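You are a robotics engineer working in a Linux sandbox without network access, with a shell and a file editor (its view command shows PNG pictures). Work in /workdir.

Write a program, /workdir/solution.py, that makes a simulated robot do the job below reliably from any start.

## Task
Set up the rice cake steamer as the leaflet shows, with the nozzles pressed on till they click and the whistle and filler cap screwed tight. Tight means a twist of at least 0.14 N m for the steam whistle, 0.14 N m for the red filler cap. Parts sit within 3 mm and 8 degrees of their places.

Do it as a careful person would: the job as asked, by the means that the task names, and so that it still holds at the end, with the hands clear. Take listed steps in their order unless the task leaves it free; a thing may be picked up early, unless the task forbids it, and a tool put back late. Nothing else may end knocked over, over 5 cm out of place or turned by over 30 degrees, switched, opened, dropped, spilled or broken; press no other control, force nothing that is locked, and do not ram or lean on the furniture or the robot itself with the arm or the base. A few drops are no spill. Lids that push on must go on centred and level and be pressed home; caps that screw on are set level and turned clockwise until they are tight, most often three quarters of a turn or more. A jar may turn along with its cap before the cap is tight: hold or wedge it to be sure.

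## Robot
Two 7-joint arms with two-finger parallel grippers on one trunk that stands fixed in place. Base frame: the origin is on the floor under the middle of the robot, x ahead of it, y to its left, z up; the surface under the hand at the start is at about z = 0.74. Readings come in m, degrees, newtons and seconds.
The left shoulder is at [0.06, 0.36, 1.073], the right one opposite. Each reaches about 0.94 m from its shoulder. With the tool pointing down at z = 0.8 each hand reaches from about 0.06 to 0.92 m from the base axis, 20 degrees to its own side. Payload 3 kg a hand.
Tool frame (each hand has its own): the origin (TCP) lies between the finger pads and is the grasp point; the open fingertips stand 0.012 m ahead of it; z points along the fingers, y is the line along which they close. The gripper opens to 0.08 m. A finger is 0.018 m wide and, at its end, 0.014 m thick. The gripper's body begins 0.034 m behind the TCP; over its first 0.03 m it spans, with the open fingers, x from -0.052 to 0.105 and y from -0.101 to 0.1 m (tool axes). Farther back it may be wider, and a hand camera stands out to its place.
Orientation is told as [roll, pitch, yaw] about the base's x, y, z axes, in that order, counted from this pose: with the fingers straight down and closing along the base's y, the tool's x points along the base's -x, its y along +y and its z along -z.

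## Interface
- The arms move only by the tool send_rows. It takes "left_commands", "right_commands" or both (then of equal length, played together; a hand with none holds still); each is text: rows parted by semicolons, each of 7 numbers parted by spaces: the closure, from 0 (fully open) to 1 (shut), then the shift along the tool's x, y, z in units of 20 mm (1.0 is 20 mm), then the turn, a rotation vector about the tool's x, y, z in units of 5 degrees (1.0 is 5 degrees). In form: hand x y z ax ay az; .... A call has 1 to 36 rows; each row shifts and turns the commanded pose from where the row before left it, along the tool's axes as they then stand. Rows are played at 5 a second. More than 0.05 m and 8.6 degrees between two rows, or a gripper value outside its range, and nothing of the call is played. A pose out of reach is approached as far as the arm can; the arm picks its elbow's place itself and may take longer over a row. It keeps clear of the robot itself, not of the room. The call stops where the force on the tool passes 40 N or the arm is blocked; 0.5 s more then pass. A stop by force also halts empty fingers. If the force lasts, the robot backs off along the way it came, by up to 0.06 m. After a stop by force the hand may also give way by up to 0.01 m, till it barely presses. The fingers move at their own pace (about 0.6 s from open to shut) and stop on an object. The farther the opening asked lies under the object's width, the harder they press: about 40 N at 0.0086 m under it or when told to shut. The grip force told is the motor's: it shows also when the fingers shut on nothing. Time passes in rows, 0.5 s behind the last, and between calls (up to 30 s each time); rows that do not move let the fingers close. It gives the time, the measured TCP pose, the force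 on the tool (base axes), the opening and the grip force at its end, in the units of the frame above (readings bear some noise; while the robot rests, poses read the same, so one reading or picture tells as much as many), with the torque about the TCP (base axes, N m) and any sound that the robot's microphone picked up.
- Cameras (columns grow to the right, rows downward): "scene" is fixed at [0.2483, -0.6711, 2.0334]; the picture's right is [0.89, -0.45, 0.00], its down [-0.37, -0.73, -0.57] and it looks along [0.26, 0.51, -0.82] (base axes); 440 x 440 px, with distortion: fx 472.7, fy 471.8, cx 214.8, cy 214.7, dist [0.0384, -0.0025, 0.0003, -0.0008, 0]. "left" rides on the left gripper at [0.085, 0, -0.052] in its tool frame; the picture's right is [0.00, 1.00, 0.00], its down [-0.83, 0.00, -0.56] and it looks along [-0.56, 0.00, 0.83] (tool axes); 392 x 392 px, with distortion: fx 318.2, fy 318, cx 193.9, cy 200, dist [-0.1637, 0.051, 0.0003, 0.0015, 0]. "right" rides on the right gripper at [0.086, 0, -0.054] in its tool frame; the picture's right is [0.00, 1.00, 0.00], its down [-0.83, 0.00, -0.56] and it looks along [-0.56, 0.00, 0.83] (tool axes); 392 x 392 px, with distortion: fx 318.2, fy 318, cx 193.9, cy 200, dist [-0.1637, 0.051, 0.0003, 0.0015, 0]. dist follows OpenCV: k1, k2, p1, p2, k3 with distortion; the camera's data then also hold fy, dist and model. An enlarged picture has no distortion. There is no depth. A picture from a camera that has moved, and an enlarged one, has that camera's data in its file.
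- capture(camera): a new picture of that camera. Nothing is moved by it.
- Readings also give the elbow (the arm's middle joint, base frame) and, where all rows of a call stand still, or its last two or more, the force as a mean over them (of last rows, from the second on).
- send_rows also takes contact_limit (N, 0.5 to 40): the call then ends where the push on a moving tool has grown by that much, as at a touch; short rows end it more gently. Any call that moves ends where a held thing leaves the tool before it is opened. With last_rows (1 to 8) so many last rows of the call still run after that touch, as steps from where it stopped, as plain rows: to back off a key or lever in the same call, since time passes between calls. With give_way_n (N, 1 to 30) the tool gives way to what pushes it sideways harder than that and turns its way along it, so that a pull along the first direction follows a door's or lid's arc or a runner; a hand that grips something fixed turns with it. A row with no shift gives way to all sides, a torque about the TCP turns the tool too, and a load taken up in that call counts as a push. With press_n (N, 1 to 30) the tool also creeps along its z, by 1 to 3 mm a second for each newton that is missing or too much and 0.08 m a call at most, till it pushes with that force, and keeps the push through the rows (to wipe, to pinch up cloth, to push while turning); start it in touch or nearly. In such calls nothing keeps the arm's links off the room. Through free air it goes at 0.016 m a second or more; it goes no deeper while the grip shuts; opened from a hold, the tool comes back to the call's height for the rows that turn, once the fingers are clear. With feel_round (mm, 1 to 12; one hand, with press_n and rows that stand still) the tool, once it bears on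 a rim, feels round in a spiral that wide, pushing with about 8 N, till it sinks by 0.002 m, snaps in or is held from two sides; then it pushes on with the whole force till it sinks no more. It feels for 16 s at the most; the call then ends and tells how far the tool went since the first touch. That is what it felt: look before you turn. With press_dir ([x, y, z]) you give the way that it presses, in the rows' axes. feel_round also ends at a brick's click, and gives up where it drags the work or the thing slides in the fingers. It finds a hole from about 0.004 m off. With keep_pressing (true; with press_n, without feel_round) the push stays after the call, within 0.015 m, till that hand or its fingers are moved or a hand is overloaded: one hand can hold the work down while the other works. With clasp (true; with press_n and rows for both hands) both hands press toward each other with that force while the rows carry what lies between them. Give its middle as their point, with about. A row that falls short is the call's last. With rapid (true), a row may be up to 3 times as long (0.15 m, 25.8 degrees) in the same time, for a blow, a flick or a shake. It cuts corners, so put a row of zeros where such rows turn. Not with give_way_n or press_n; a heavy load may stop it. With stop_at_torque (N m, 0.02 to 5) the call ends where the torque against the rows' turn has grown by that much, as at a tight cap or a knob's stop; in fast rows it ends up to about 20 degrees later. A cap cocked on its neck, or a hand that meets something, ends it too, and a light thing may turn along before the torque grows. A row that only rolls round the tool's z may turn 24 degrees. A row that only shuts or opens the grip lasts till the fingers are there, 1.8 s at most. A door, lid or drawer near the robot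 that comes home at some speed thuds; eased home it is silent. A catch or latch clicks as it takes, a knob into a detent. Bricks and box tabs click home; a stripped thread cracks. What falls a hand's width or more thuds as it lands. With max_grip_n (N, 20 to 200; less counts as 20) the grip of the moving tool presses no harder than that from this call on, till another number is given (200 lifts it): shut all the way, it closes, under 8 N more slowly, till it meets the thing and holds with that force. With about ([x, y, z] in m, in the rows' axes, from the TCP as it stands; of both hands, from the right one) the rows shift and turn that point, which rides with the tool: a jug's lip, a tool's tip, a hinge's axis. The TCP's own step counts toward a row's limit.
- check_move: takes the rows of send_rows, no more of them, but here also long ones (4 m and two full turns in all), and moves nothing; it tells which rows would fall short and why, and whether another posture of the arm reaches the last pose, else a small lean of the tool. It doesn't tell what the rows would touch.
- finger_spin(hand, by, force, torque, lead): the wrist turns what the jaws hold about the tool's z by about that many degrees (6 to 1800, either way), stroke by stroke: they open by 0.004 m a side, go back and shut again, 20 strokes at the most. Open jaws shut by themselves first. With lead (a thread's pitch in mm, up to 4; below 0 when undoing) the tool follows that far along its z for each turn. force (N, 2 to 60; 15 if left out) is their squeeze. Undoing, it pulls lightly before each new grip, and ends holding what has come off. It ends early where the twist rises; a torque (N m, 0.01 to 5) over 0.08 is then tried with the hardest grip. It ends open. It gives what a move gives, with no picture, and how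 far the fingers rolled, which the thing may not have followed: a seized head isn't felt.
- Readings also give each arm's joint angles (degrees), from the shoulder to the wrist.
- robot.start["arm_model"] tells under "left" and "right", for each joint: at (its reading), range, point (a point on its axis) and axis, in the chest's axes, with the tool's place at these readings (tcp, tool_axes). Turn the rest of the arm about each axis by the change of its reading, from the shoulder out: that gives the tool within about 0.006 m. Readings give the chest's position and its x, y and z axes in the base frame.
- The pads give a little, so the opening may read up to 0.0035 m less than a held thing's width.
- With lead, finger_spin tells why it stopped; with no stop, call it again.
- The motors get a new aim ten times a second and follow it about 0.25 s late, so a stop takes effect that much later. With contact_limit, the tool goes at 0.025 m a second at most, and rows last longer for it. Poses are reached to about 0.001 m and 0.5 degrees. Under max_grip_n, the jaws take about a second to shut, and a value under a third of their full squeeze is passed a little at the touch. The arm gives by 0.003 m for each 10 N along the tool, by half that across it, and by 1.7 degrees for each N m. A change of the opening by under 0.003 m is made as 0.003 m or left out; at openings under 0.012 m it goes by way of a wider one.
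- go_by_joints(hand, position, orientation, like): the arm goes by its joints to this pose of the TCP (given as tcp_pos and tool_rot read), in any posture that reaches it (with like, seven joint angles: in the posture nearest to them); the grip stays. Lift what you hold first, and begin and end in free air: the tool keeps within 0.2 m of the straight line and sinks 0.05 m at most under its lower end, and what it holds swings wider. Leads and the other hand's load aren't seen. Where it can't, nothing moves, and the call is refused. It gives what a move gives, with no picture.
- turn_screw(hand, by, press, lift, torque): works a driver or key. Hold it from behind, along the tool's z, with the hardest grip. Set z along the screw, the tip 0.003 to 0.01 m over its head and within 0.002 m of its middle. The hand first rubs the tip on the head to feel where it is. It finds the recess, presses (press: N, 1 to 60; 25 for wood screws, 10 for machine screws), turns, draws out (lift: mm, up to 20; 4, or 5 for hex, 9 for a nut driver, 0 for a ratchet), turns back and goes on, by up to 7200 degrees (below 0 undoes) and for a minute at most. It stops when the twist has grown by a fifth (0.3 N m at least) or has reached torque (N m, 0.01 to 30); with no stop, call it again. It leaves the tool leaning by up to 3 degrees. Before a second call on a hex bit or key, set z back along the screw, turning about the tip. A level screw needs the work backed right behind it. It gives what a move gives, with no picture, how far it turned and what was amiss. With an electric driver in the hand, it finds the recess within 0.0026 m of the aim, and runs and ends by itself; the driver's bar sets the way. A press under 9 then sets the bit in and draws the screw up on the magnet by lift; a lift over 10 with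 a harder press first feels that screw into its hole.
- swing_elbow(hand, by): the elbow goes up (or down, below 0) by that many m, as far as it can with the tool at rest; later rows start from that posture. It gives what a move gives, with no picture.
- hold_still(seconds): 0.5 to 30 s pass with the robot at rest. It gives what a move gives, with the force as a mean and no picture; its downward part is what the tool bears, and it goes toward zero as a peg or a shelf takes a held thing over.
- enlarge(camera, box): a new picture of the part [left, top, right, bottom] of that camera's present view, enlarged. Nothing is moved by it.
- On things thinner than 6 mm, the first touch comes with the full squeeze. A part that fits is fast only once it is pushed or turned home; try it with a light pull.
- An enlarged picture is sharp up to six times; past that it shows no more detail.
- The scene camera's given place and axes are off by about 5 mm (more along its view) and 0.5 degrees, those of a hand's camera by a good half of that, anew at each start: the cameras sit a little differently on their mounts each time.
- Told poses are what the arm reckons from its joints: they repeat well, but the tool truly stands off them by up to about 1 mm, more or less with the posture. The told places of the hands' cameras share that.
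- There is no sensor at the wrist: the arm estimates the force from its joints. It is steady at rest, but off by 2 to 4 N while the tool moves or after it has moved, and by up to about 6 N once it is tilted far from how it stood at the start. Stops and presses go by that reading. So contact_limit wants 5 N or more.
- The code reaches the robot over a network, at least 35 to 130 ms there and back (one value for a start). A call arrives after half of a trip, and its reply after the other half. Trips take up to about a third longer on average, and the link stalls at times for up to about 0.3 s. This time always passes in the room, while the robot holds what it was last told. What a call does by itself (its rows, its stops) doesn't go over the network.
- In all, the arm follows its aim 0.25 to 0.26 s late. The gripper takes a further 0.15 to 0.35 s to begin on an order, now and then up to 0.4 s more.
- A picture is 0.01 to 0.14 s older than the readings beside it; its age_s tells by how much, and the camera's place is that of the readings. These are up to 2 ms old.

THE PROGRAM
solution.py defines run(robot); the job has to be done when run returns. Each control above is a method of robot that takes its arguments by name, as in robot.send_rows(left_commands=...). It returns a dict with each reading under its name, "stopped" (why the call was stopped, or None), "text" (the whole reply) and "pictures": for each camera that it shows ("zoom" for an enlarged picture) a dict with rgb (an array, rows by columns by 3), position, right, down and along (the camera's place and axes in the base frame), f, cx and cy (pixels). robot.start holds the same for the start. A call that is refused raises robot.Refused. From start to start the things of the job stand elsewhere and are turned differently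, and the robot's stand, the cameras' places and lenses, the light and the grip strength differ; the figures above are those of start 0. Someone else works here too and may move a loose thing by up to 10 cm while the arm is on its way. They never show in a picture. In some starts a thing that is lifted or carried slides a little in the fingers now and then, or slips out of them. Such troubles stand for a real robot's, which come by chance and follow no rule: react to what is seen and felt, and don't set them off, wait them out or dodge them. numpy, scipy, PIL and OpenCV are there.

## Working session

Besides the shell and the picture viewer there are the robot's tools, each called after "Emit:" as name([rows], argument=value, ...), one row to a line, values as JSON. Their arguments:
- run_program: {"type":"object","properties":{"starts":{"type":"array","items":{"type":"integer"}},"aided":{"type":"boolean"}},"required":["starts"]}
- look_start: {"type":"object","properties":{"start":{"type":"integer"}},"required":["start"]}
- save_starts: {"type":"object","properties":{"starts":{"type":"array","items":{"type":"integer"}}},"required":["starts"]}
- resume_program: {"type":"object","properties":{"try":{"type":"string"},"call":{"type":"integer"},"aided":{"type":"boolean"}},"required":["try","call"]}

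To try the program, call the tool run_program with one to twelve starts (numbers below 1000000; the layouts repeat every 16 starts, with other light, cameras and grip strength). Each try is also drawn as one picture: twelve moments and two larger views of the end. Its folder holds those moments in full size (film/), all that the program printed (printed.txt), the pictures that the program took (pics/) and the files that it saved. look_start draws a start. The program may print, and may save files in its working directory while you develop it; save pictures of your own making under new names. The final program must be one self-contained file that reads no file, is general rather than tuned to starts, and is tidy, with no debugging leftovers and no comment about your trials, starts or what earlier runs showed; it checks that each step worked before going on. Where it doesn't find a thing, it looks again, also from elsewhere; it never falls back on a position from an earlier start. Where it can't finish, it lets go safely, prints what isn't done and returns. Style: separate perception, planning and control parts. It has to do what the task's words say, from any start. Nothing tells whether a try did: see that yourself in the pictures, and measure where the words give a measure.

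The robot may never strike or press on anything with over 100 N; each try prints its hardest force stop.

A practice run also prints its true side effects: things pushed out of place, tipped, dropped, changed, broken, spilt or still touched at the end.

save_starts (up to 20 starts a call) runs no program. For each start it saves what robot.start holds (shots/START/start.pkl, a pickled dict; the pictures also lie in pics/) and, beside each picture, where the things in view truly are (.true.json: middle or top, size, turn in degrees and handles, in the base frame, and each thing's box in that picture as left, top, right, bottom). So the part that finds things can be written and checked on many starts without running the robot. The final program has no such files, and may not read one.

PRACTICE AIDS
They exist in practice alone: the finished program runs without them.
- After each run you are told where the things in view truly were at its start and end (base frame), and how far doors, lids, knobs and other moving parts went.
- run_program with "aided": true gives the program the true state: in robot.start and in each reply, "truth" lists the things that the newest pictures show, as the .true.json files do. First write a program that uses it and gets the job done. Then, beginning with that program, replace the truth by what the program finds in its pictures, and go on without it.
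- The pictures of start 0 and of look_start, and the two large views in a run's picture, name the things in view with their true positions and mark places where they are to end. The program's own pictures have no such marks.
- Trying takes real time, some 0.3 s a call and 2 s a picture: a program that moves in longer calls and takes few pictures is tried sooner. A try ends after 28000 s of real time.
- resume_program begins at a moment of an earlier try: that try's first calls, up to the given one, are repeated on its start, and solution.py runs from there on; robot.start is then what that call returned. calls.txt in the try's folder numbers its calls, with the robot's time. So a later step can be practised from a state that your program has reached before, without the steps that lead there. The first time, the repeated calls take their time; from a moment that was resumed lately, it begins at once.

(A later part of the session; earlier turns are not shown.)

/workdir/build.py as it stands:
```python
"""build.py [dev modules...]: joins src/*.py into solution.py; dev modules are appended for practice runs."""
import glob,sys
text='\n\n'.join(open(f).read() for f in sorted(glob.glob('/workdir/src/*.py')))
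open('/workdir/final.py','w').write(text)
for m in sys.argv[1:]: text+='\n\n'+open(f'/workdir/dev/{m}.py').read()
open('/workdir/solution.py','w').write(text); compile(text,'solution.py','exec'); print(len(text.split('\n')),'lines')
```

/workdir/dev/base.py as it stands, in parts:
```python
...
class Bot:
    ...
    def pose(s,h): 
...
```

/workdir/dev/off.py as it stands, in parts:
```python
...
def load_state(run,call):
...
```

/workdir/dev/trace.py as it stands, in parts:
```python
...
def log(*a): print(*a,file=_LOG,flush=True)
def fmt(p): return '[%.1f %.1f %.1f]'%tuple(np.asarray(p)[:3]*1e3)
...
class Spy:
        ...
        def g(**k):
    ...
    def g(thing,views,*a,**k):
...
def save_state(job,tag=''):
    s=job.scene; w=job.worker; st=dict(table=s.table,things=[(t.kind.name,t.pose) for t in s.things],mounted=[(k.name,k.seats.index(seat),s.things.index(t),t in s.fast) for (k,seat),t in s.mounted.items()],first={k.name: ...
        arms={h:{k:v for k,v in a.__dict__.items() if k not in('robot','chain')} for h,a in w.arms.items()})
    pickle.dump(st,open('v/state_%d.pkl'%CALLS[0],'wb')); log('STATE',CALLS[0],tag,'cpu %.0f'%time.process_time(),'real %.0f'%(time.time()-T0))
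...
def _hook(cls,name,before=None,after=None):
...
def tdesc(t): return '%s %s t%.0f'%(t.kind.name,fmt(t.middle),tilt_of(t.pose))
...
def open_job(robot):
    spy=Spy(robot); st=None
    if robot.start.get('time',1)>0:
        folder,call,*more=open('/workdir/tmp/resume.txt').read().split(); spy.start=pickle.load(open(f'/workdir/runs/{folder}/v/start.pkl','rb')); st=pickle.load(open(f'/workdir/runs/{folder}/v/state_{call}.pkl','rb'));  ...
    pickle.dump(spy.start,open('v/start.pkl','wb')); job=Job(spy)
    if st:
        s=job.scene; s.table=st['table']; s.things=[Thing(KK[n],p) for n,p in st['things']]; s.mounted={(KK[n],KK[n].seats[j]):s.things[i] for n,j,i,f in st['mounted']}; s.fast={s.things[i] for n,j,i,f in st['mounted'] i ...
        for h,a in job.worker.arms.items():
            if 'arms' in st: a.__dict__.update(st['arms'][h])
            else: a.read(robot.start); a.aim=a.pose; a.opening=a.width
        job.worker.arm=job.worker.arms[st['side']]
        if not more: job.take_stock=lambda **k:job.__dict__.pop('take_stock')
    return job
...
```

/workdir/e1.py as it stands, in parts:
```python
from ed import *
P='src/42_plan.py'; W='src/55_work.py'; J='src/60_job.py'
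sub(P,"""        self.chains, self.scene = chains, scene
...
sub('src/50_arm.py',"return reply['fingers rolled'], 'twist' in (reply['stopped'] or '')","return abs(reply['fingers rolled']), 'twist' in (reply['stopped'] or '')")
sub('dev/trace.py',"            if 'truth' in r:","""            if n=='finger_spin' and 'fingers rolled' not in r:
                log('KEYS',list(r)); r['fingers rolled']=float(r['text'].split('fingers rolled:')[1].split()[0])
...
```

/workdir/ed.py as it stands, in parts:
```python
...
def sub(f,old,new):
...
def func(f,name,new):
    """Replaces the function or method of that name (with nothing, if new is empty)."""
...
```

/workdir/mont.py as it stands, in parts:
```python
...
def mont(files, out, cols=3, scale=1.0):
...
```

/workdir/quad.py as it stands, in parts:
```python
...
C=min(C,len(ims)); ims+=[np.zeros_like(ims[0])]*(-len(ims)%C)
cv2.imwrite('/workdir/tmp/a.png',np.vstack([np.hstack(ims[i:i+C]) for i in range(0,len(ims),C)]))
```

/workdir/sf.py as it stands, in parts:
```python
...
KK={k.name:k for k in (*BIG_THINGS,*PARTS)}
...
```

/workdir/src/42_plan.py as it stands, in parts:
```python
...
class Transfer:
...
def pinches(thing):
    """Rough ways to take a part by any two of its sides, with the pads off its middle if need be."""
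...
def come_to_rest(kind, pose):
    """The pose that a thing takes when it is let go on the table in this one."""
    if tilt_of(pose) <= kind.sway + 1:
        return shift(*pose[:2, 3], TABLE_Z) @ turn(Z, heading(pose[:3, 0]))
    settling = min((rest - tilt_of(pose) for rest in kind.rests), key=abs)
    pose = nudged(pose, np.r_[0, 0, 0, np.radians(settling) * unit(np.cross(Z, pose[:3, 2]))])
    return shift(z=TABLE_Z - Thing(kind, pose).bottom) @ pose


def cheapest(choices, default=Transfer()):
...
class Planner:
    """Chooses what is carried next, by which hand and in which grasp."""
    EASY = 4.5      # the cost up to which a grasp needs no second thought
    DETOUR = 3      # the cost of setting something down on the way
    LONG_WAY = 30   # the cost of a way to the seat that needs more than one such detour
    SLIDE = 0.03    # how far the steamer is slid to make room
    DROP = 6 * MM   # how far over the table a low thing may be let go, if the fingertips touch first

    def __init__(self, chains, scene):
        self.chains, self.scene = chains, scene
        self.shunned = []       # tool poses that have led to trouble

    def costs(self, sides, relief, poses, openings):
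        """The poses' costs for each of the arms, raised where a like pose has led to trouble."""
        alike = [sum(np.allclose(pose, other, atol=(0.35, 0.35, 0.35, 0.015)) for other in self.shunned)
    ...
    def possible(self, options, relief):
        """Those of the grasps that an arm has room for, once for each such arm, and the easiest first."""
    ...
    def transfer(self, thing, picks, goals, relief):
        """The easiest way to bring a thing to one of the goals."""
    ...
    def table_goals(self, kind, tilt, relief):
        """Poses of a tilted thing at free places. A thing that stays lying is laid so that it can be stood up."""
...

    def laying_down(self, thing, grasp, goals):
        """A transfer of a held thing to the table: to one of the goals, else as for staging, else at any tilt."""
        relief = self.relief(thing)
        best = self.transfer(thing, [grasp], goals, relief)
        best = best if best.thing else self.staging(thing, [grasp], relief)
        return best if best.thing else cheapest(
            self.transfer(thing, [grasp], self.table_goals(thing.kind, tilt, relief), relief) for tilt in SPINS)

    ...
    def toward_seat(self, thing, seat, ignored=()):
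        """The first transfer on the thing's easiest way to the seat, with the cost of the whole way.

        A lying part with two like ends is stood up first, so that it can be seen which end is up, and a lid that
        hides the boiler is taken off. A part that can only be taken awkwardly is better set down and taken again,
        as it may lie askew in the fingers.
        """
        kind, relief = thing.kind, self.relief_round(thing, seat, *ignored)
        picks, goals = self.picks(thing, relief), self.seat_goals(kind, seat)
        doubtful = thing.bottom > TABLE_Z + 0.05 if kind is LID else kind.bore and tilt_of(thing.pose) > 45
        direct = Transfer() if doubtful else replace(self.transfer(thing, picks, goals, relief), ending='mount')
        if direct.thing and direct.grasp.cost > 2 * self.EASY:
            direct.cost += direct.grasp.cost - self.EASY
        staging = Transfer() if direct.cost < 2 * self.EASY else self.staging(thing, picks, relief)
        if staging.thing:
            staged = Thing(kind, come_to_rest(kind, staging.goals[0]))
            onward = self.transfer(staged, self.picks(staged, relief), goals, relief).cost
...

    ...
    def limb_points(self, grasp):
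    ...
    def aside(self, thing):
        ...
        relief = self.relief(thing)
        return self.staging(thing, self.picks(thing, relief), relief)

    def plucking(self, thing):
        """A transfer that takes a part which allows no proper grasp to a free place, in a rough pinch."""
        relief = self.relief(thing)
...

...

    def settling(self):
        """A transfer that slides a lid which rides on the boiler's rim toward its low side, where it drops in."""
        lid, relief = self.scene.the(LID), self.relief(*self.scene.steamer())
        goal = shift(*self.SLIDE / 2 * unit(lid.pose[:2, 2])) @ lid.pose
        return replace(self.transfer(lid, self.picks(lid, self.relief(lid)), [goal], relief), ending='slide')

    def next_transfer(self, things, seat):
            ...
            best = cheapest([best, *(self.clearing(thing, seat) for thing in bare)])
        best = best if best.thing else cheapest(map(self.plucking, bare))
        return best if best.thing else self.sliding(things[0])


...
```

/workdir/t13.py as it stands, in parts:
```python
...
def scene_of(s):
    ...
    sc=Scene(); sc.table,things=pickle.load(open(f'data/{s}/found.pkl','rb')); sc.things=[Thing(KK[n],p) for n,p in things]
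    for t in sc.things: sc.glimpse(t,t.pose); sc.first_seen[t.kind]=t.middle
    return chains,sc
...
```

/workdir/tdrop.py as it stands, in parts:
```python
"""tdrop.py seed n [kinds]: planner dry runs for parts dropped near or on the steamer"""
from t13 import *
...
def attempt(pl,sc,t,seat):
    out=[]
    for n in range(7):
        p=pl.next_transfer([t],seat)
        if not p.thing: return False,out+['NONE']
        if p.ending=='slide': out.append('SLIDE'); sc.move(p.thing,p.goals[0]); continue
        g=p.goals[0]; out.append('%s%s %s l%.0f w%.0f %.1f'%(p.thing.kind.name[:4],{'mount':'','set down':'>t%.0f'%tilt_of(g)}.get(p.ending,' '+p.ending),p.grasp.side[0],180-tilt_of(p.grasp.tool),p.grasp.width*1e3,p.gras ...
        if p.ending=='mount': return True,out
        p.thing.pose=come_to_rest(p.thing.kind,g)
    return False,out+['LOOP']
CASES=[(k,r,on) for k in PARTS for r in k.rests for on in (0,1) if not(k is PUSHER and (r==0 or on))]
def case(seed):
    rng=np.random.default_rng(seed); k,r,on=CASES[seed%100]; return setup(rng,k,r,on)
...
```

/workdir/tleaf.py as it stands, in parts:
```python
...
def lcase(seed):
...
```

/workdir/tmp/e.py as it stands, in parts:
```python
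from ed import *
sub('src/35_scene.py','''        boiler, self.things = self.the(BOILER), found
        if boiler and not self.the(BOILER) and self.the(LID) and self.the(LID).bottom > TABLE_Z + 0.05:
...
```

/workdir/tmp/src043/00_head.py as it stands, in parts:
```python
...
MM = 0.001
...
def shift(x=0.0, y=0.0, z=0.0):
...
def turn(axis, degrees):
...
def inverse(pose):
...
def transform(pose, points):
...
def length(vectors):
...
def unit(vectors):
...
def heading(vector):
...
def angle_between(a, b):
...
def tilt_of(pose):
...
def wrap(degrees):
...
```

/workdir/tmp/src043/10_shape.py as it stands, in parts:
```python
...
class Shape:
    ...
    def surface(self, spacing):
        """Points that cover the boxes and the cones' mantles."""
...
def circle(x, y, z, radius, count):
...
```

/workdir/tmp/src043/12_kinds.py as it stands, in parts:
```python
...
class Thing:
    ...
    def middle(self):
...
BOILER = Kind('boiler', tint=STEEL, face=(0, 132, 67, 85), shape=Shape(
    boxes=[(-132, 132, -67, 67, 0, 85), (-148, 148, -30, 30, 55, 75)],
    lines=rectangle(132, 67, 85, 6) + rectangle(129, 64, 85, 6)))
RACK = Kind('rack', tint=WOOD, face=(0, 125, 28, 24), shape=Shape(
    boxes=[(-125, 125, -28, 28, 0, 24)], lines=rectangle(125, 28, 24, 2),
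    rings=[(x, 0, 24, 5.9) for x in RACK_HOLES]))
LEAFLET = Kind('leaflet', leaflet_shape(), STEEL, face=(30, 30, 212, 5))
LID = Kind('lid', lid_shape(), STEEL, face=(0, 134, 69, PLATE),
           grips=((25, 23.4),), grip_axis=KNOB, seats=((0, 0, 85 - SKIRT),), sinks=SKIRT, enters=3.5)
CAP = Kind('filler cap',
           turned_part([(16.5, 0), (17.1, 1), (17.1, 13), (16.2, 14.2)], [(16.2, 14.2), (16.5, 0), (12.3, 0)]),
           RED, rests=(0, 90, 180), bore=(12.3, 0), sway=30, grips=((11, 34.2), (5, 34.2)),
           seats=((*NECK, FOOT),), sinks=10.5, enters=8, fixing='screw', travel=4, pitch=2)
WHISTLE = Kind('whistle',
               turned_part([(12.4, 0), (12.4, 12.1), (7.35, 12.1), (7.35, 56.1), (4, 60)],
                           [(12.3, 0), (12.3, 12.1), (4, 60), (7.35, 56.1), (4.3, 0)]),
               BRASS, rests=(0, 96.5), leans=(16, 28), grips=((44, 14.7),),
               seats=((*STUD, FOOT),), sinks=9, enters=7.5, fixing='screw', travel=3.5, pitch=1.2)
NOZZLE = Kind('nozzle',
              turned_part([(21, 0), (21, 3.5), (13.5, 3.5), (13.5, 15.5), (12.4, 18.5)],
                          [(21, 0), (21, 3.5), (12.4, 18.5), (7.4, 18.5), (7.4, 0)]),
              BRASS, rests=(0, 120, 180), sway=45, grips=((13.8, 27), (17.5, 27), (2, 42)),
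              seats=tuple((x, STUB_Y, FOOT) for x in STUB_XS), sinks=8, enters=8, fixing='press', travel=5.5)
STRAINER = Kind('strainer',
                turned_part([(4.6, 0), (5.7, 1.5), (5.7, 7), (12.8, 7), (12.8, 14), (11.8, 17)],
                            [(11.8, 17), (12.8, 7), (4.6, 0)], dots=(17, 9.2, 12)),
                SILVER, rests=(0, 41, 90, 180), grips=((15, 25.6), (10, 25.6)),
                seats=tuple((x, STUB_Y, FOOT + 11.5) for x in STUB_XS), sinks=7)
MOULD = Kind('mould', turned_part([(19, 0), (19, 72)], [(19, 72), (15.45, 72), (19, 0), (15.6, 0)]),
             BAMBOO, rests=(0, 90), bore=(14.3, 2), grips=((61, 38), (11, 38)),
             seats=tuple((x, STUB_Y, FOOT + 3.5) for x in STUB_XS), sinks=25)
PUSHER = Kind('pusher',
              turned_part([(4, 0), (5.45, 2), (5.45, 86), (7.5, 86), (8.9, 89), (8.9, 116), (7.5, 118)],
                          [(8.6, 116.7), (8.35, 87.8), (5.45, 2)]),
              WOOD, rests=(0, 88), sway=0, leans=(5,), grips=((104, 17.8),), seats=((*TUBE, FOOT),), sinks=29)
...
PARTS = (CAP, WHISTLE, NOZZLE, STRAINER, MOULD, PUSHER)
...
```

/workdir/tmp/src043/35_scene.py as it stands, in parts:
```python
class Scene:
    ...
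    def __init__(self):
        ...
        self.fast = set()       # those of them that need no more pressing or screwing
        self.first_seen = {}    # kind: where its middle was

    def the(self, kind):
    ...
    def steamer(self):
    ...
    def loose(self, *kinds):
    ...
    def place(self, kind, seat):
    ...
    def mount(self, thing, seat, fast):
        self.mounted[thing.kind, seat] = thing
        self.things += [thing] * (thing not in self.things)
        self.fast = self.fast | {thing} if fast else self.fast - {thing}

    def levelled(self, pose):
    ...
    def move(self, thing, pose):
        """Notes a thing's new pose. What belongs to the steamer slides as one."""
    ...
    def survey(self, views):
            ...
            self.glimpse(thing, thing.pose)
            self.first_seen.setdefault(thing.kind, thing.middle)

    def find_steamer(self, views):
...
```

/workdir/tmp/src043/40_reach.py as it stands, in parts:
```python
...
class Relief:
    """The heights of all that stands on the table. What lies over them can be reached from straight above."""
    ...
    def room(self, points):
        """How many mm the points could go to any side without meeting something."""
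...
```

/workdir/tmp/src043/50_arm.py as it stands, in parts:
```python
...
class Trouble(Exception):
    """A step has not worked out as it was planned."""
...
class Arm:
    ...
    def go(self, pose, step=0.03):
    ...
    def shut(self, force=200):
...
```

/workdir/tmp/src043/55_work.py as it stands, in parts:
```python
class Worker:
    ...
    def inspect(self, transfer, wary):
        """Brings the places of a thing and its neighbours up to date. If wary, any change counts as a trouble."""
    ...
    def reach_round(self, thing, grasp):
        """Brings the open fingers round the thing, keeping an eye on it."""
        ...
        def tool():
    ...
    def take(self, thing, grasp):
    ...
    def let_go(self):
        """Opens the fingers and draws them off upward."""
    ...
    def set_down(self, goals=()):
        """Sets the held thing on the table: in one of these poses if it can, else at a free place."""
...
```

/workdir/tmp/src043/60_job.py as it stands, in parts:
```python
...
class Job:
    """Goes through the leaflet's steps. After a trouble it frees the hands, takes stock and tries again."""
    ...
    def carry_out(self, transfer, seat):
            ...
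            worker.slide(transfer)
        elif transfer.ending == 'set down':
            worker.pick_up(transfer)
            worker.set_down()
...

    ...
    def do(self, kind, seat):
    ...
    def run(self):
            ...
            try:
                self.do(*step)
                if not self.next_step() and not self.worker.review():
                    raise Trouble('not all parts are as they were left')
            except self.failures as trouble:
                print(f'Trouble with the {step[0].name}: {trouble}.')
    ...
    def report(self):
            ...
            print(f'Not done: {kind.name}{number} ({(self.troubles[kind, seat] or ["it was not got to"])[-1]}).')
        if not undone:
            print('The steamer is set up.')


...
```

```bash
cd /workdir && export OMP_NUM_THREADS=1 OPENBLAS_NUM_THREADS=1 && python3 - <<'E'
from ed import *
P='src/42_plan.py'; W='src/55_work.py'; S='src/35_scene.py'; J='src/60_job.py'
sub(P,"    SLIDE = 0.03    # how far the steamer is slid to make room\n","    SLIDE = 0.03    # how far the steamer is slid at a time\n    LEEWAY = 0.036  # how far from its place it may be left\n")
func(P,'sliding','''
    def sliding(self, way):
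        """A transfer that slides the lid, and with it the steamer, by its knob."""
        lid, relief = self.scene.the(LID), self.relief(*self.scene.steamer())
        picks = self.picks(lid, self.relief(lid))
        return replace(self.transfer(lid, picks, [shift(*way) @ lid.pose], relief), ending='slide')

    def sliding_toward(self, bearing, reach=np.inf):
        """A slide of the steamer on a free way about that bearing, which leaves it within reach of its place."""
        scene, relief = self.scene, self.relief(*self.scene.steamer())
        walls = transform(scene.the(BOILER).pose, BOILER.shape.surface(6 * MM)) + 3 * MM * Z
        ways = [transform(turn(Z, bearing + aside), self.SLIDE * X) for aside in (0, -25, 25, -50, 50)]
        ways = [way for way in ways if length(scene.slid + way) < reach and relief.room(walls + way) > 1]
        return self.sliding(ways[0]) if ways else Transfer()

    def making_room(self, thing):
        """A slide of the steamer away from a part that it hems in: a short one, if moulds will then bar its knob."""
        scene, relief = self.scene, self.relief(thing, *self.scene.steamer())
        if not scene.mounted or thing.bottom > scene.the(LID).bottom:
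            return Transfer()
        walls = transform(scene.the(BOILER).pose, BOILER.shape.surface(6 * MM)) - thing.middle
        if length(walls).min() > 0.18 or not (self.picks(thing, relief) or self.possible(pinches(thing), relief)):
            return Transfer()
        reach = self.LEEWAY if thing.kind in (MOULD, PUSHER) else 4.5 * self.SLIDE
        return self.sliding_toward(heading(walls[length(walls).argmin()]), reach)

    def sliding_back(self):
        far = length(self.scene.slid) > self.LEEWAY
        return self.sliding_toward(heading(-self.scene.slid), length(self.scene.slid)) if far else Transfer()
''')
func(P,'settling','''
    def settling(self):
        """A slide of a lid which rides on the boiler's rim toward its low side, where it drops in."""
        return self.sliding(self.SLIDE / 2 * unit(self.scene.the(LID).pose[:2, 2]))
''')
sub(P,"self.sliding(things[0])","self.making_room(things[0])")
sub(S,"        self.first_seen = {}    # kind: where its middle was\n","        self.slid = np.zeros(3)     # how far the steamer has been slid from its place\n")
sub(S,"            self.first_seen.setdefault(thing.kind, thing.middle)\n","")
sub(S,"""        self.mounted[thing.kind, seat] = thing
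""","""        self.mounted[thing.kind, seat] = thing
        if fast and thing.kind is not LID:
            thing.pose = self.place(thing.kind, seat)
""")
func(W,'slide','''
    def pluck(self, transfer):
        """Takes a part to a free place in a rough pinch, in which it may turn."""
        arm, thing = self.arms[transfer.grasp.side], transfer.thing
        self.reach_round(thing, transfer.grasp)
        arm.shut()
        if arm.width < 5 * MM:
            raise Trouble(f'the fingers have missed the {thing.kind.name}')
        self.held, self.grasp, self.source = thing, replace(transfer.grasp, width=arm.width + MM), thing.pose
        arm.go(shift(z=0.03) @ arm.aim, 0.01)
        self.set_down(transfer.goals)

    def slide(self, transfer):
        """Slides the steamer over the table by the lid's knob."""
        scene, lid, noted = self.scene, transfer.thing, transfer.thing.pose
        try:
            self.take(lid, transfer.grasp)
        finally:
            seen, lid.pose = lid.pose, noted
        before = self.arm.pose
        self.arm.go(shift(*(transfer.goals[0] - noted)[:3, 3]) @ self.arm.aim, 3 * MM)
        way = np.r_[(self.arm.pose - before)[:2, 3], 0]
        scene.move(lid, shift(*way) @ seen)
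        scene.slid += way
        self.let_go()
''')
sub(J,"""        elif transfer.ending == 'set down':
""","""        elif transfer.ending == 'pluck':
            worker.pluck(transfer)
        elif transfer.ending == 'set down':
""")
sub(J,"""                self.do(*step)
""","""                self.do(*step)
                while (transfer := self.planner.sliding_back()).thing:
                    self.worker.slide(transfer)
""")
sub(J,"""        if not undone:
            print('The steamer is set up.')
""","""        if length(self.scene.slid) > self.planner.LEEWAY:
            print('Not done: sliding the steamer back to its place.')
        elif not undone:
            print('The steamer is set up.')
""")
# dev helpers
sub('t13.py',"; sc.first_seen[t.kind]=t.middle","")
sub('dev/off.py',"; s.first_seen={KK[n]:v for n,v in st['first'].items()}","; s.slid=st.get('slid',s.slid)")
sub('dev/trace.py',"first={k.name:v for k,v in s.first_seen.items()}","slid=s.slid")
sub('dev/trace.py',"; s.first_seen={KK[n]:v for n,v in st['first'].items()}","; s.slid=st.get('slid',s.slid)")
sub('tdrop.py',"out.append('SLIDE'); sc.move(p.thing,p.goals[0]); continue","out.append('SLIDE'); sc.slid+=(p.goals[0]-p.thing.pose)[:3,3]; sc.move(p.thing,p.goals[0]); continue")
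sub('tdrop.py',"        if p.ending=='mount': return True,out\n","""        if p.ending=='mount':
            sc.mount(t,seat,True)
            while (p:=pl.sliding_back()).thing: out.append('BACK'); sc.slid+=(p.goals[0]-p.thing.pose)[:3,3]; sc.move(p.thing,p.goals[0])
            return length(sc.slid)<=pl.LEEWAY,out
""")
sub('tdrop.py',"range(7)","range(9)")
E
grep -n first_seen src/*.py dev/*.py; awk 'length>120' src/*.py; timeout 570 python3 tleaf.py 107 205 207 307 403 607 703 803; python3 - <<'E'
from tdrop import *
pl,sc=load_state('046_127',820); t=sc.loose(STRAINER)[0]; print(t.middle,sc.the(LEAFLET).pose[:2],transform(inverse(sc.the(LEAFLET).pose),t.middle))
print(attempt(pl,sc,t,STRAINER.seats[3]))
E
```

```text
BAD 107 strainer 180 [894  90] 37s SLIDE | SLIDE | SLIDE | SLIDE | NONE
BAD 205 strainer 41 [836 135] 4s NONE
OK  207 strainer 180 [887 261] 15s SLIDE | stra>t180 l l15 w26 7.4 | stra>t98 r l26 w26 4.6 | stra l l26 w26 3.7
OK  307 strainer 180 [807 133] 22s SLIDE | SLIDE | stra>t180 l l8 w26 8.4 | stra>t98 r l46 w26 6.3 | stra l l16 w26 2.9 | BACK
OK  403 nozzle 120 [837  38] 9s SLIDE | nozz pluck l l16 w38 7.5 | nozz l l46 w27 6.3
OK  607 strainer 180 [807 108] 32s SLIDE | SLIDE | SLIDE | stra>t180 l l10 w26 5.4 | stra>t98 r l46 w26 6.3 | stra l l16 w26 2.9 | BACK | BACK
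OK  703 nozzle 120 [807 110] 15s SLIDE | SLIDE | nozz pluck l l4 w41 10.1 | nozz>t45 l l26 w27 4.7 | nozz l l0 w27 1.7 | BACK
OK  803 nozzle 120 [890  82] 14s SLIDE | SLIDE | nozz pluck l l28 w33 16.5 | nozz>t45 l l38 w27 5.6 | nozz r l0 w27 1.6 | BACK
[ 0.812 -0.027  0.749] [[ 0.999  0.032  0.     0.819]
 [-0.032  0.999  0.     0.099]] [-0.003 -0.126  0.009]
(np.True_, ['stra pluck r l16 w25 8.5', 'stra>t98 r l46 w26 6.3', 'stra r l16 w26 3.0'])
```

```bash
cd /workdir && export OMP_NUM_THREADS=1 OPENBLAS_NUM_THREADS=1 && cat > t48.py <<'E'
from tleaf import *
def plot(sc,t,txt):
    im=np.full((500,500,3),60,np.uint8); f=lambda P:np.int32((t.middle[:2]-P[:,:2])[:,::-1]*700+(250,150))
    for o in sorted(sc.things,key=lambda o:o is t):
        for h in o.kind.shape.hulls: cv2.polylines(im,[cv2.convexHull(f(transform(o.pose,h)))],True,(0,0,255) if o is t else (255,255,255),1)
    cv2.putText(im,txt,(4,490),0,.5,(0,255,255),1); return im
ims=[]
for seed in map(int,sys.argv[1:]):
    s,pl,sc,t,seat=lcase(seed); ims.append(plot(sc,t,str(seed))); r=attempt(pl,sc,t,seat); ims.append(plot(sc,t,str(r[1])[-50:]))
    for o in sc.loose(RACK,*PARTS):
        if o is not t and length(o.middle-t.middle)<.3: print(seed,o.kind.name,o.middle,len(pl.possible(pinches(t),pl.relief(t,o))))
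mont(ims,'tmp/a.png',4)
E
timeout 570 python3 t48.py 107 205
```

```text
107 rack [ 0.72  -0.153  0.752] 0
107 mould [ 0.848 -0.057  0.776] 0
205 mould [0.795 0.154 0.776] 20
```

View /workdir/tmp/a.png

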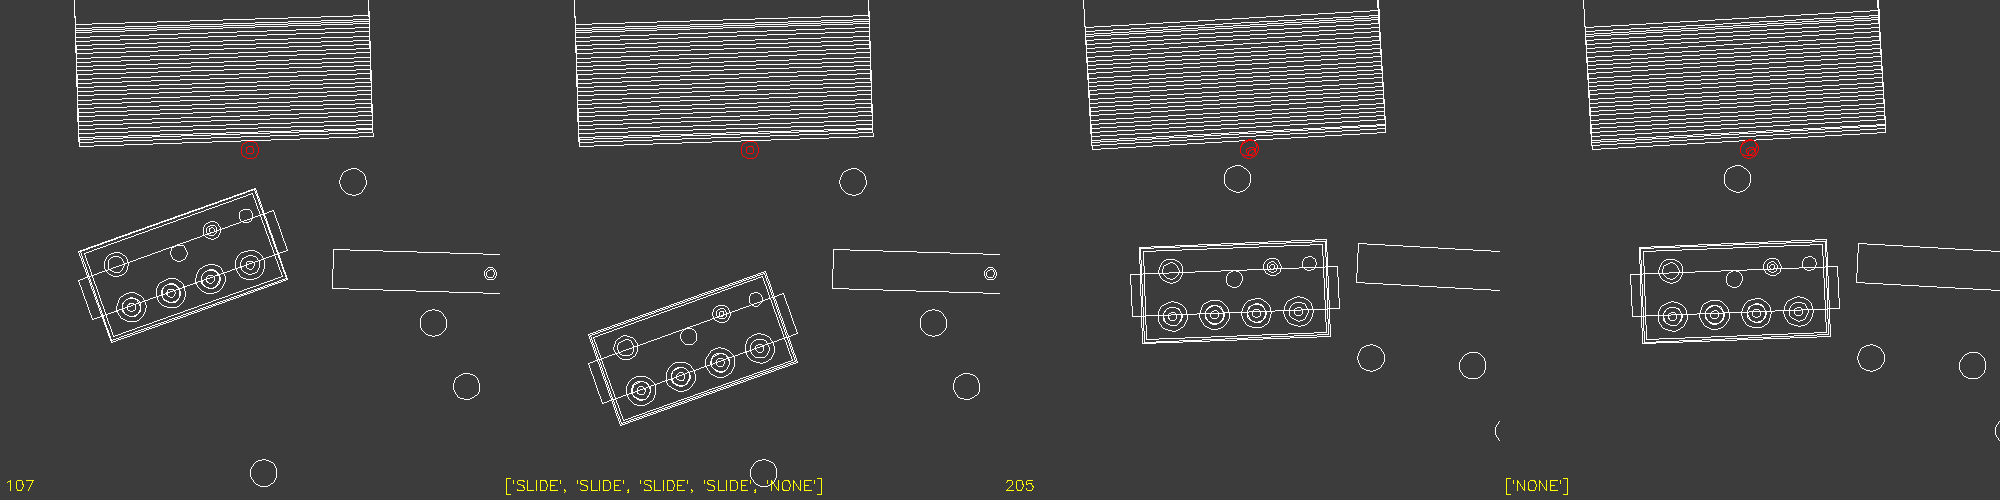

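```bash
cd /workdir && export OMP_NUM_THREADS=1 OPENBLAS_NUM_THREADS=1 && python3 - <<'E'
from ed import *
P='src/42_plan.py'
func(P,'plucking','')
sub(P,'''    def laying_down(self, thing, grasp, goals):''','''    def freeing(self, thing, picks, relief):
        """A transfer to a free place: as for staging or else, as a last resort, in a rough pinch."""
        staging = self.staging(thing, picks, relief)
        if staging.thing or thing.kind is LID:
            return staging
        goals = self.table_goals(thing.kind, tilt_of(thing.pose), relief)
        pluck = self.transfer(thing, self.possible(pinches(thing), relief), goals, relief)
        return replace(pluck, cost=pluck.cost + 2 * self.LONG_WAY, ending='pluck')

    def laying_down(self, thing, grasp, goals):''')
sub(P,"if direct.cost < 2 * self.EASY else self.staging(thing, picks, relief)","if direct.cost < 2 * self.EASY else self.freeing(thing, picks, relief)")
sub(P,"        return self.staging(thing, self.picks(thing, relief), relief)\n","        return self.freeing(thing, self.picks(thing, relief), relief)\n")
sub(P,"        best = best if best.thing else cheapest(map(self.plucking, bare))\n","")
func(P,'sliding_toward','''
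    def free_ways(self):
        """The straight ways that are free for the steamer, the shortest first. Each is (first slide, whole way)."""
        relief, slides = self.relief(*self.scene.steamer()), circle(0, 0, 0, self.SLIDE, 24)
        walls = transform(self.scene.the(BOILER).pose, BOILER.shape.surface(6 * MM)) + 3 * MM * Z
        for count in range(1, 5):
            slides = [slide for slide in slides if relief.room(walls + count * slide) > 1]
            yield from ((slide, count * slide) for slide in slides)
''')
func(P,'making_room','''
    def making_room(self, thing):
        """A slide of the steamer toward where it no longer hems the part in: not far, if moulds will bar its knob."""
        scene, relief = self.scene, self.relief(thing, *self.scene.steamer())
        if not scene.mounted or thing.bottom > scene.the(LID).bottom:
            return Transfer()
        picks, steamer = self.possible(pinches(thing), relief), Relief(scene.table, scene.steamer())
        picks = self.picks(thing, relief)[:10] + picks[::1 + len(picks) // 40]
        limbs = [self.limb_points(pick) for pick in picks]
        reach = self.LEEWAY if thing.kind in (MOULD, PUSHER) else 4.5 * self.SLIDE
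        for slide, way in self.free_ways():
            if length(scene.slid + way) < reach and any(steamer.room(limb - way) > 4 for limb in limbs):
                return self.sliding(slide)
        return Transfer()
''')
func(P,'sliding_back','''
    def sliding_back(self):
        """A slide of the steamer toward its place, if it is too far from that and can be brought nearer."""
        slid = self.scene.slid
        ways = self.free_ways() if length(slid) > self.LEEWAY else ()
        slide, way = min(ways, key=lambda each: length(slid + each[1]), default=(None, 0))
        return self.sliding(slide) if length(slid + way) < length(slid) - self.SLIDE / 2 else Transfer()
''')
E
awk 'length>120' src/*.py; timeout 575 python3 tleaf.py 107 205 207 307 403 507 607 703 803 103 106
```

```text
OK  107 strainer 180 [894  90] 43s SLIDE | SLIDE | SLIDE | stra pluck l l28 w26 12.7 | stra>t98 r l26 w26 4.6 | stra r l38 w26 4.8 | BACK | BACK
OK  205 strainer 41 [836 135] 9s moul>t0 l l0 w38 1.6 | stra pluck l l4 w27 6.6 | stra l l38 w26 4.6
OK  207 strainer 180 [887 261] 20s SLIDE | stra>t180 l l15 w26 10.4 | stra>t98 r l46 w26 6.3 | stra l l16 w26 3.0
OK  307 strainer 180 [807 133] 20s SLIDE | stra pluck l l10 w26 16.5 | stra>t98 r l46 w26 6.3 | stra l l16 w26 2.9
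OK  403 nozzle 120 [837  38] 13s SLIDE | nozz pluck l l20 w38 11.0 | nozz>t45 r l16 w27 3.8 | nozz l l0 w27 2.0
OK  507 strainer 180 [834  92] 19s SLIDE | stra>t180 l l10 w26 6.1 | stra>t98 r l46 w26 6.3 | stra l l16 w26 3.0
OK  607 strainer 180 [807 108] 31s SLIDE | SLIDE | stra pluck l l16 w26 11.4 | stra>t98 r l46 w26 6.3 | stra l l16 w26 2.9 | BACK
OK  703 nozzle 120 [807 110] 21s SLIDE | SLIDE | nozz pluck l l4 w38 9.0 | nozz r l46 w27 6.5 | BACK
OK  803 nozzle 120 [890  82] 12s SLIDE | nozz pluck l l32 w33 16.1 | nozz r l46 w27 6.5
OK  103 nozzle 120 [829 293] 6s nozz pluck l l10 w38 4.5 | nozz>t45 l l16 w27 3.8 | nozz l l0 w27 1.9
OK  106 strainer 90 [840  80] 6s stra pluck l l10 w18 11.1 | stra r l38 w26 4.6
```

```bash
cd /workdir && echo "043_start127 744 x" > tmp/resume.txt; python3 build.py trace; cat tplan.py | head -30; cat dev/putback.py dev/miss.py
```

```text
2457 lines
from t13 import *
def reach_ok(chain,poses):
    a=chain.postures(np.array(poses))[0]; bad=~((a>chain.low+2)&(a<chain.high-2)).all(1); return '' if not bad.any() else ' UNREACH%d/%d'%(bad.sum(),len(bad))
def dry(name,chains,sc):
    pl=Planner(chains,sc); t0=time.process_time(); out=[]; at=dict(PARKED); fail=0
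    for k in (LID,*PARTS):
        for seat in k.seats:
            for n in range(6):
                p=pl.next_transfer(sc.loose(k),seat)
                if not p.thing: out.append(k.name[:4]+' NONE'); t=sc.loose(k)[0]; fail+=1; break
                p.mounts=p.ending=='mount'
                if p.ending=='slide': out.append('SLIDE'); sc.move(p.thing,p.goals[0]); continue
                t=p.thing; g=p.goals[0]; h=p.grasp.side; r=pl.relief(t); hp=hand_points(p.grasp.opening); end=shift(z=.045)@g@inverse(p.grasp.hold)
                u=reach_ok(chains[h],route(chains[h],r,at[h],shift(z=.16)@p.grasp.tool,hp))+reach_ok(chains[h],route(chains[h],r,shift(z=.03)@p.grasp.tool,end,np.vstack([hp,transform(p.grasp.hold,t.kind.shape.surface(.006))])))
                at=dict(PARKED); at[h]=end
                if not p.mounts or p.grasp.cost>6 or u: out.append('%s%s %s l%.0f/%.0f rm%d %.1f/%.1f%s'%(t.kind.name[:4],'' if p.mounts else '>t%.0f'%tilt_of(g),h[0],180-tilt_of(p.grasp.tool),180-tilt_of(end),r.room(transform(p.grasp.tool,hp)),p.grasp.cost,p.cost,u))
                t.pose=g if p.mounts or tilt_of(g)>t.kind.sway+1 or t.kind is LID else shift(*g[:2,3],.74)
                if p.mounts: break
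            else: out.append('LOOP'); fail+=1
            if k is not LID or not p.thing: t.pose=sc.place(k,seat)
            sc.mounted[k,seat]=t
    print(name,'%.0fs'%(time.process_time()-t0),' | '.join(out),flush=True); return fail
def scatter(chains,sc,seed):
    rng=np.random.default_rng(seed); parts=[t for t in sc.loose(*PARTS) if t.kind is not PUSHER]; put=[t for t in sc.things if t not in parts]
    for t in parts:
        while True:
            x,y=rng.uniform(.38,.92),rng.uniform(.1,.72) if t.kind is NOZZLE else rng.uniform(-.42,.2)
            if min(length(np.array([x,y])-c.shoulder[:2]) for c in chains.values())>.86: continue
            t.pose=shift(x,y,.74)@turn(Z,rng.uniform(0,360))@resting(t.kind.shape,96.5 if t.kind is WHISTLE else 0); P=transform(t.pose,t.kind.shape.corners); P=np.vstack([np.c_[P[:,:2],np.full(len(P),z)] for z in(.743,.75,.8)])
            if all(o.kind.shape.distance(transform(inverse(o.pose),P)).min()>(.003 if o.kind is RACK else .02) for o in put): break
FORCED=set()
def _widen(w,r,thing,grasp):
    if thing.kind not in FORCED:
        FORCED.add(thing.kind); w.arm.width+=2*MM; log('FORCED put-back',thing.kind.name)
_hook(Worker,'take',None,_widen)
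_sb=Worker.sight_boiler
MISS=[1]
def _sight(self,transfer):
    _sb(self,transfer)
    if MISS:
        MISS.pop(); b=self.scene.the(BOILER); b.pose=shift(.037,-.056)@b.pose; log('MISLED')
Worker.sight_boiler=_sight
```

Emit:
resume_program(try="043_start127", call=744)

```text
start 127: the program ran to its end; ended at 1802 s after 494 calls; force stops 0; side effects: none; picture: runs/047_start127/film.png
truly, at the start (base frame, m): steamer boiler middle [0.608, 0.086, 0.782], turned -179.0 degrees; steamer lid middle [0.679, 0.566, 0.76], turned 68.0 degrees; cake strainer middle [0.588, -0.22, 0.748], turned -15.0 degrees; bamboo mould middle [0.564, -0.052, 0.776], turned 89.0 degrees; cake strainer middle [0.783, -0.203, 0.748], turned 177.0 degrees; bamboo mould middle [0.552, -0.378, 0.776], turned -147.0 degrees; cake strainer middle [0.482, -0.115, 0.748], turned -40.0 degrees; bamboo mould middle [0.412, -0.164, 0.776], turned 33.0 degrees; cake strainer middle [0.507, -0.275, 0.748], turned -2.0 degrees; bamboo mould middle [0.83, -0.27, 0.776], turned -162.0 degrees; cake pusher middle [0.666, -0.33, 0.803], turned -88.0 degrees; steam nozzle middle [0.595, 0.256, 0.749], turned 110.0 degrees; steam nozzle middle [0.701, 0.231, 0.749], turned -102.0 degrees; steam nozzle middle [0.753, 0.347, 0.749], turned -97.0 degrees; steam nozzle middle [0.588, 0.359, 0.749], turned -76.0 degrees; steam whistle middle [0.714, -0.045, 0.75], turned 44.0 degrees
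truly, at the end (base frame, m): steamer boiler middle [0.61, 0.087, 0.782], turned -179.0 degrees; steamer lid middle [0.609, 0.087, 0.837], turned 1.0 degrees; bamboo mould middle [0.52, 0.053, 0.868], turned 15.0 degrees; bamboo mould middle [0.58, 0.054, 0.868], turned 50.0 degrees; bamboo mould middle [0.7, 0.057, 0.868], turned -109.0 degrees; cake pusher middle [0.717, 0.126, 0.887], turned 120.0 degrees; steam nozzle middle [0.52, 0.053, 0.837], turned 153.0 degrees; steam nozzle middle [0.58, 0.055, 0.837], turned 130.0 degrees; steam whistle middle [0.664, 0.122, 0.858], turned -90.0 degrees; red filler cap middle [0.519, 0.118, 0.835], turned -171.0 degrees
The steamer is set up.
```

```bash
cd /workdir && export OMP_NUM_THREADS=1 OPENBLAS_NUM_THREADS=1 && awk '/STATE 8[0-9][0-9] strainer/,/STATE.*mould 1/' runs/047_start127/log.txt | grep -v '^  #.*send . n[0-9]* \[' | cut -c1-210 | head -70; grep INSERT runs/047_start127/log.txt
```

```text
STATE 884 strainer 3 cpu 48 real 187
  #886 t1230 go_b r n1 [800.5 -26.3 916.2] [0.0, -9.9, 0.0] F [1.0, 1.3, 0.3] w79.7/0  from [ 18  56  11  57 -16  58  31] to [26 55 -1 57 -3 57 26] [800.3 -25.7 916.2]
PLAN strainer [809.7 -26.8 754.4] t121 set down right lean23 op38 c14.9/64.3
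  #893 t1238 send r n10 contact_limit=10 [805.7 -27.2 821.5] [8.5, -22.0, -10.6] F [-0.1, 1.7, 1.4] w79.7/0 
    locate strainer [36] s1.00 n110 [1.1 -0.6 -1.5](0.0 0.1 3.3)
  #896 t1242 send r n6 contact_limit=8 [806.8 -27.8 802.1] [8.5, -22.0, -10.6] F [1.3, 2.1, 1.1] w37.8/0 
  #897 t1244 send r n10 contact_limit=8 [807.3 -27.4 761.7] [8.8, -21.6, -10.7] F [0.2, 1.1, 1.1] w37.8/0 
    locate strainer [37] s0.97 n114 [0.1 0.0 0.1](0.0 0.2 0.4)
    locate strainer [36, 37] s0.99 n224 [-0.1 0.0 0.1](0.0 0.2 0.4)
  #899 t1246 send r n2 contact_limit=8 [807.4 -27.4 761.7] [8.8, -21.6, -10.7] F [0.2, 1.1, 1.0] w37.8/0 
    locate_held strainer [38] s0.98 n98 [2.3 -0.1 5.3](0.2 0.3 0.1)
  #904 t1257 send r n17 contact_limit=10 [534.6 -192.5 787.4] [0.0, 36.4, -30.2] F [1.2, 1.9, 0.1] w24.0/37 
    locate_held strainer [39] s1.00 n84 [-0.0 -0.0 0.1](0.2 0.1 0.1)
  #906 t1259 send r n3 contact_limit=8 [534.2 -192.4 777.3] [0.5, 36.1, -29.4] F [1.0, 0.6, -1.3] w24.0/37 
  #907 t1261 send r n7 contact_limit=6 [534.5 -191.9 754.6] [0.5, 36.2, -29.3] F [1.8, 0.2, -0.1] w24.0/37 STOP:row 7: touch
  #911 t1269 go_b r n1 [531.6 -191.9 917.6] [0.1, 0.0, -44.8] F [1.4, 0.7, 0.1] w33.9/0  from [ 16   5   3 136   0  37  64] to [ 16   5   3 136   0  37  64] [531.7 -191.8 917.6]
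PLAN strainer [529.4 -189.0 748.5] t180 set down right lean46 op35 c6.3/26.7
  #918 t1278 send r n9 contact_limit=10 [531.4 -190.6 817.4] [-0.1, 45.7, -30.0] F [1.0, 0.9, -0.6] w33.9/0 
    locate strainer [41] s1.00 n112 [0.0 -0.4 -1.4](0.0 0.0 -0.0)
  #921 t1280 send r n5 contact_limit=8 [531.6 -190.8 797.6] [0.3, 46.2, -29.7] F [1.9, 0.4, -0.9] w33.9/0 
  #922 t1283 send r n10 contact_limit=8 [531.4 -190.8 757.3] [0.3, 46.2, -29.7] F [1.6, 0.6, -1.5] w33.9/0 
    locate strainer [42] s1.00 n112 [0.0 -0.1 -0.1](0.0 0.0 -0.0)
    locate strainer [41, 42] s1.00 n224 [0.0 -0.1 -0.1](0.0 0.0 -0.0)
  #924 t1284 send r n2 contact_limit=8 [531.4 -190.9 757.3] [0.3, 46.1, -29.7] F [1.6, 0.6, -1.5] w33.9/0 
    locate_held strainer [43] s1.00 n86 [-0.3 0.0 0.4](-0.0 0.4 -0.0)
  #929 t1298 send r n16 contact_limit=10 [534.4 -197.4 788.5] [0.2, -36.3, 119.6] F [1.4, 1.6, -0.3] w24.0/37 
    locate_held strainer [44] s1.00 n86 [0.2 -0.0 0.1](0.0 0.1 0.0)
  #931 t1299 send r n3 contact_limit=8 [534.0 -197.1 778.7] [0.2, -36.3, 119.6] F [0.6, 1.2, 0.1] w24.0/37 
  #932 t1301 send r n7 contact_limit=6 [534.6 -197.3 756.1] [0.2, -36.3, 120.1] F [1.8, 1.2, 0.1] w24.0/37 STOP:row 7: touch
  #936 t1309 go_b r n1 [525.9 -183.2 916.9] [0.1, -0.2, 120.1] F [1.2, 0.9, 0.3] w33.9/0  from [ -5   6  26 137  -4  36 -96] to [ 20   5   0 137   0  37 -99] [526.2 -183.4 916.9]
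PLAN strainer [526.7 -193.4 752.8] t90 mount right lean16 op35 c3.0/10.9
  #943 t1316 send r n9 contact_limit=10 [523.0 -187.2 816.9] [-0.2, 16.0, 120.6] F [0.8, 0.4, 1.1] w33.9/0 
    locate strainer [46] s0.98 n152 [0.1 -0.0 -0.9](0.0 0.0 -0.4)
  #946 t1319 send r n6 contact_limit=8 [522.9 -186.7 797.4] [-0.2, 16.0, 120.6] F [1.4, 0.9, -0.6] w33.9/0 
  #947 t1322 send r n10 contact_limit=8 [523.1 -187.0 756.9] [0.3, 16.0, 120.7] F [0.6, 0.0, 0.0] w33.9/0 
    locate strainer [47] s0.97 n146 [0.0 0.3 -0.3](0.0 0.0 -0.1)
    locate strainer [46, 47] s0.96 n298 [0.1 0.1 -0.1](0.0 0.0 -0.1)
  #949 t1323 send r n2 contact_limit=8 [523.2 -186.9 757.1] [0.3, 16.0, 120.7] F [0.6, 0.0, 0.1] w33.9/0 
    locate_held strainer [48] s0.98 n115 [0.5 -0.0 0.5](0.0 -0.3 -0.2)
  #954 t1332 send r n8 contact_limit=10 [715.1 6.6 898.0] [-0.4, -73.5, 106.7] F [-0.4, 3.5, 1.5] w24.3/37 
    locate_held strainer [49] s0.99 n119 [-0.3 -0.0 0.2](-0.0 -0.1 0.1)
    locate nozzle [49] s0.93 n126 [-1.5 1.2 -1.7](-0.1 -0.0 0.2)
  #957 t1336 send r n4 contact_limit=8 [700.8 52.8 873.0] [1.3, -73.4, 105.1] F [0.3, 2.6, 0.9] w24.3/37 
  #958 t1338 send r n3 contact_limit=8 [700.9 52.9 865.1] [1.0, -72.9, 105.4] F [0.4, 3.7, 0.6] w24.3/37 
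  #959 t1339 send r n7 contact_limit=6 [701.3 52.7 856.0] [0.8, -73.0, 105.6] F [-0.9, 3.7, 1.7] w24.3/37 STOP:row 6: touch
INSERT strainer True [0.5 -0.4 1.7](-0.3 0.0 -0.1) lean73
    seated check_seat True strainer [50] s1.00 n46 [-0.1 -0.5 0.1](-0.6 -0.1 -0.0)
STATE 962 mould 0 cpu 67 real 335
  #964 t1352 go_b r n1 [564.2 -53.6 964.6] [0.1, 0.0, 61.7] F [1.3, 0.5, -0.8] w34.2/0  from [ 13  14  18 116  -6  48 -26] to [ 31  14   0 116   0  49 -30] [564.2 -53.7 964.5]
PLAN mould [564.1 -52.6 776.1] t0 mount right lean0 op47 c1.5/2.9
    locate mould [52] s1.00 n334 [-0.0 -0.3 -1.1](-0.1 -0.0 0.1)
  #973 t1358 send r n6 contact_limit=8 [564.2 -52.8 844.3] [0.3, -0.3, 76.4] F [1.3, 0.2, 0.3] w47.4/0 
  #974 t1360 send r n9 contact_limit=8 [564.0 -52.8 804.8] [0.2, -0.3, 76.4] F [1.8, 0.4, 0.0] w47.4/0 
    locate mould [53] s0.99 n356 [0.3 0.1 -0.1](0.1 -0.0 -0.2)
    locate mould [52, 53] s0.99 n690 [0.2 0.0 -0.0](0.1 -0.0 0.2)
  #976 t1362 send r n2 contact_limit=8 [563.9 -52.8 804.7] [0.2, -0.3, 76.4] F [1.8, 0.4, 0.0] w47.4/0 
    locate_held mould [54] s1.00 n305 [0.1 0.0 1.4](-0.2 -0.1 0.0)
    locate_held mould [55] s0.97 n303 [-0.1 -0.0 0.1](0.0 0.0 -0.0)
    locate nozzle [55] s0.94 n110 [-0.3 0.6 -1.4](0.0 -0.0 0.0)
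  #983 t1372 send r n4 contact_limit=8 [520.7 52.9 933.1] [-0.1, 0.3, 1.4] F [1.8, -0.1, -0.5] w36.8/37 
  #984 t1374 send r n3 contact_limit=8 [520.8 52.7 925.3] [-0.1, 0.3, 1.3] F [2.6, 0.2, -0.3] w36.8/37 
  #985 t1377 send r n13 contact_limit=6 [521.3 52.5 897.0] [-0.2, 0.3, 1.3] F [1.7, 0.4, 0.1] w36.8/37 STOP:row 12: touch
INSERT mould True [0.2 -0.6 0.8](-0.1 0.2 0.1) lean0
    seated check_seat True mould [56] s0.99 n276 [-0.3 0.5 0.6](0.2 0.1 0.0)
STATE 988 mould 1 cpu 73 real 385
INSERT strainer True [0.5 -0.4 1.7](-0.3 0.0 -0.1) lean73
INSERT mould True [0.2 -0.6 0.8](-0.1 0.2 0.1) lean0
INSERT mould True [-0.1 -0.1 0.9](-0.1 0.0 0.1) lean0
INSERT mould True [0.2 0.3 0.3](-0.1 -0.0 -0.0) lean0
INSERT mould True [-0.0 -0.3 1.1](-0.1 0.1 0.2) lean0
INSERT pusher True [-0.0 0.3 -0.0](-0.0 0.1 0.1) lean9
```

```bash
cd /workdir && cat > dev/rough.py <<'E'
STAGE=collections.Counter(); _choose=Job.choose; RNG=np.random.default_rng(int(time.time()))
def _rough(job,kind,seat):
    step=(kind,seat); ph=STAGE[step]; STAGE[step]+=1; pl=job.planner; w=job.worker; i=kind.seats.index(seat)
    if ph==0 and (kind,i) in ((WHISTLE,0),(NOZZLE,2),(STRAINER,3)):
        ways=[s for s,way in pl.free_ways() if length(way)>.085 and abs(wrap(heading(way)-180))<100]
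        if ways:
            s=ways[RNG.integers(len(ways))]; log('FORCED slides',s)
            for _ in range(3):
                t=pl.sliding(s)
                if t.thing: w.inspect(t,True); w.slide(pl.sliding(s))
    if kind not in (NOZZLE,STRAINER,CAP) or ph>1: return _choose(job,kind,seat)
    if ph==0:
        t=_choose(job,kind,seat); relief=pl.relief(t.thing); tilt={NOZZLE:120,CAP:90,STRAINER:(41,90)[i%2]}[kind]
        x=cheapest(pl.transfer(t.thing,pl.picks(t.thing,relief),pl.table_goals(kind,s*tilt,relief),relief) for s in(-1,1))
        log('FORCED tip',bool(x.thing)); STAGE['thing']=t.thing
        if not x.thing: STAGE[step]=2; return t
        return replace(x,ending='pluck')
    thing=STAGE['thing']
    if thing not in job.scene.things: thing=max(job.scene.loose(kind),key=lambda t:tilt_of(t.pose))
    relief=pl.relief(thing); w.inspect(Transfer(thing,pl.picks(thing,relief)[0]),False)
    off=RNG.uniform(20,160); b=heading(thing.pose[:3,2])+90+off
    opts=[g for g in pinches(thing) if abs(wrap(2*(heading(g.tool[:3,1])-b)))<30 and angle_between(g.tool[:3,2],-Z)>12]
    x=pl.transfer(thing,pl.possible(opts,relief),pl.table_goals(kind,tilt_of(thing.pose),relief),relief)
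    log('FORCED pinch',tdesc(thing),'off %.0f'%off,x.thing and 'w%.1f c%.1f'%(x.grasp.width*1e3,x.grasp.cost))
    return replace(x,ending='pluck') if x.thing else _choose(job,kind,seat)
Job.choose=_rough
_hook(Worker,'pluck',None,lambda w,r,t:log('PLUCKED w%.1f'%(w.grasp.width*1e3)))
_hook(Worker,'slide',None,lambda w,r,t:log('SLID',fmt(w.scene.slid)))
E
python3 build.py trace rough
```

```text
2487 lines
```

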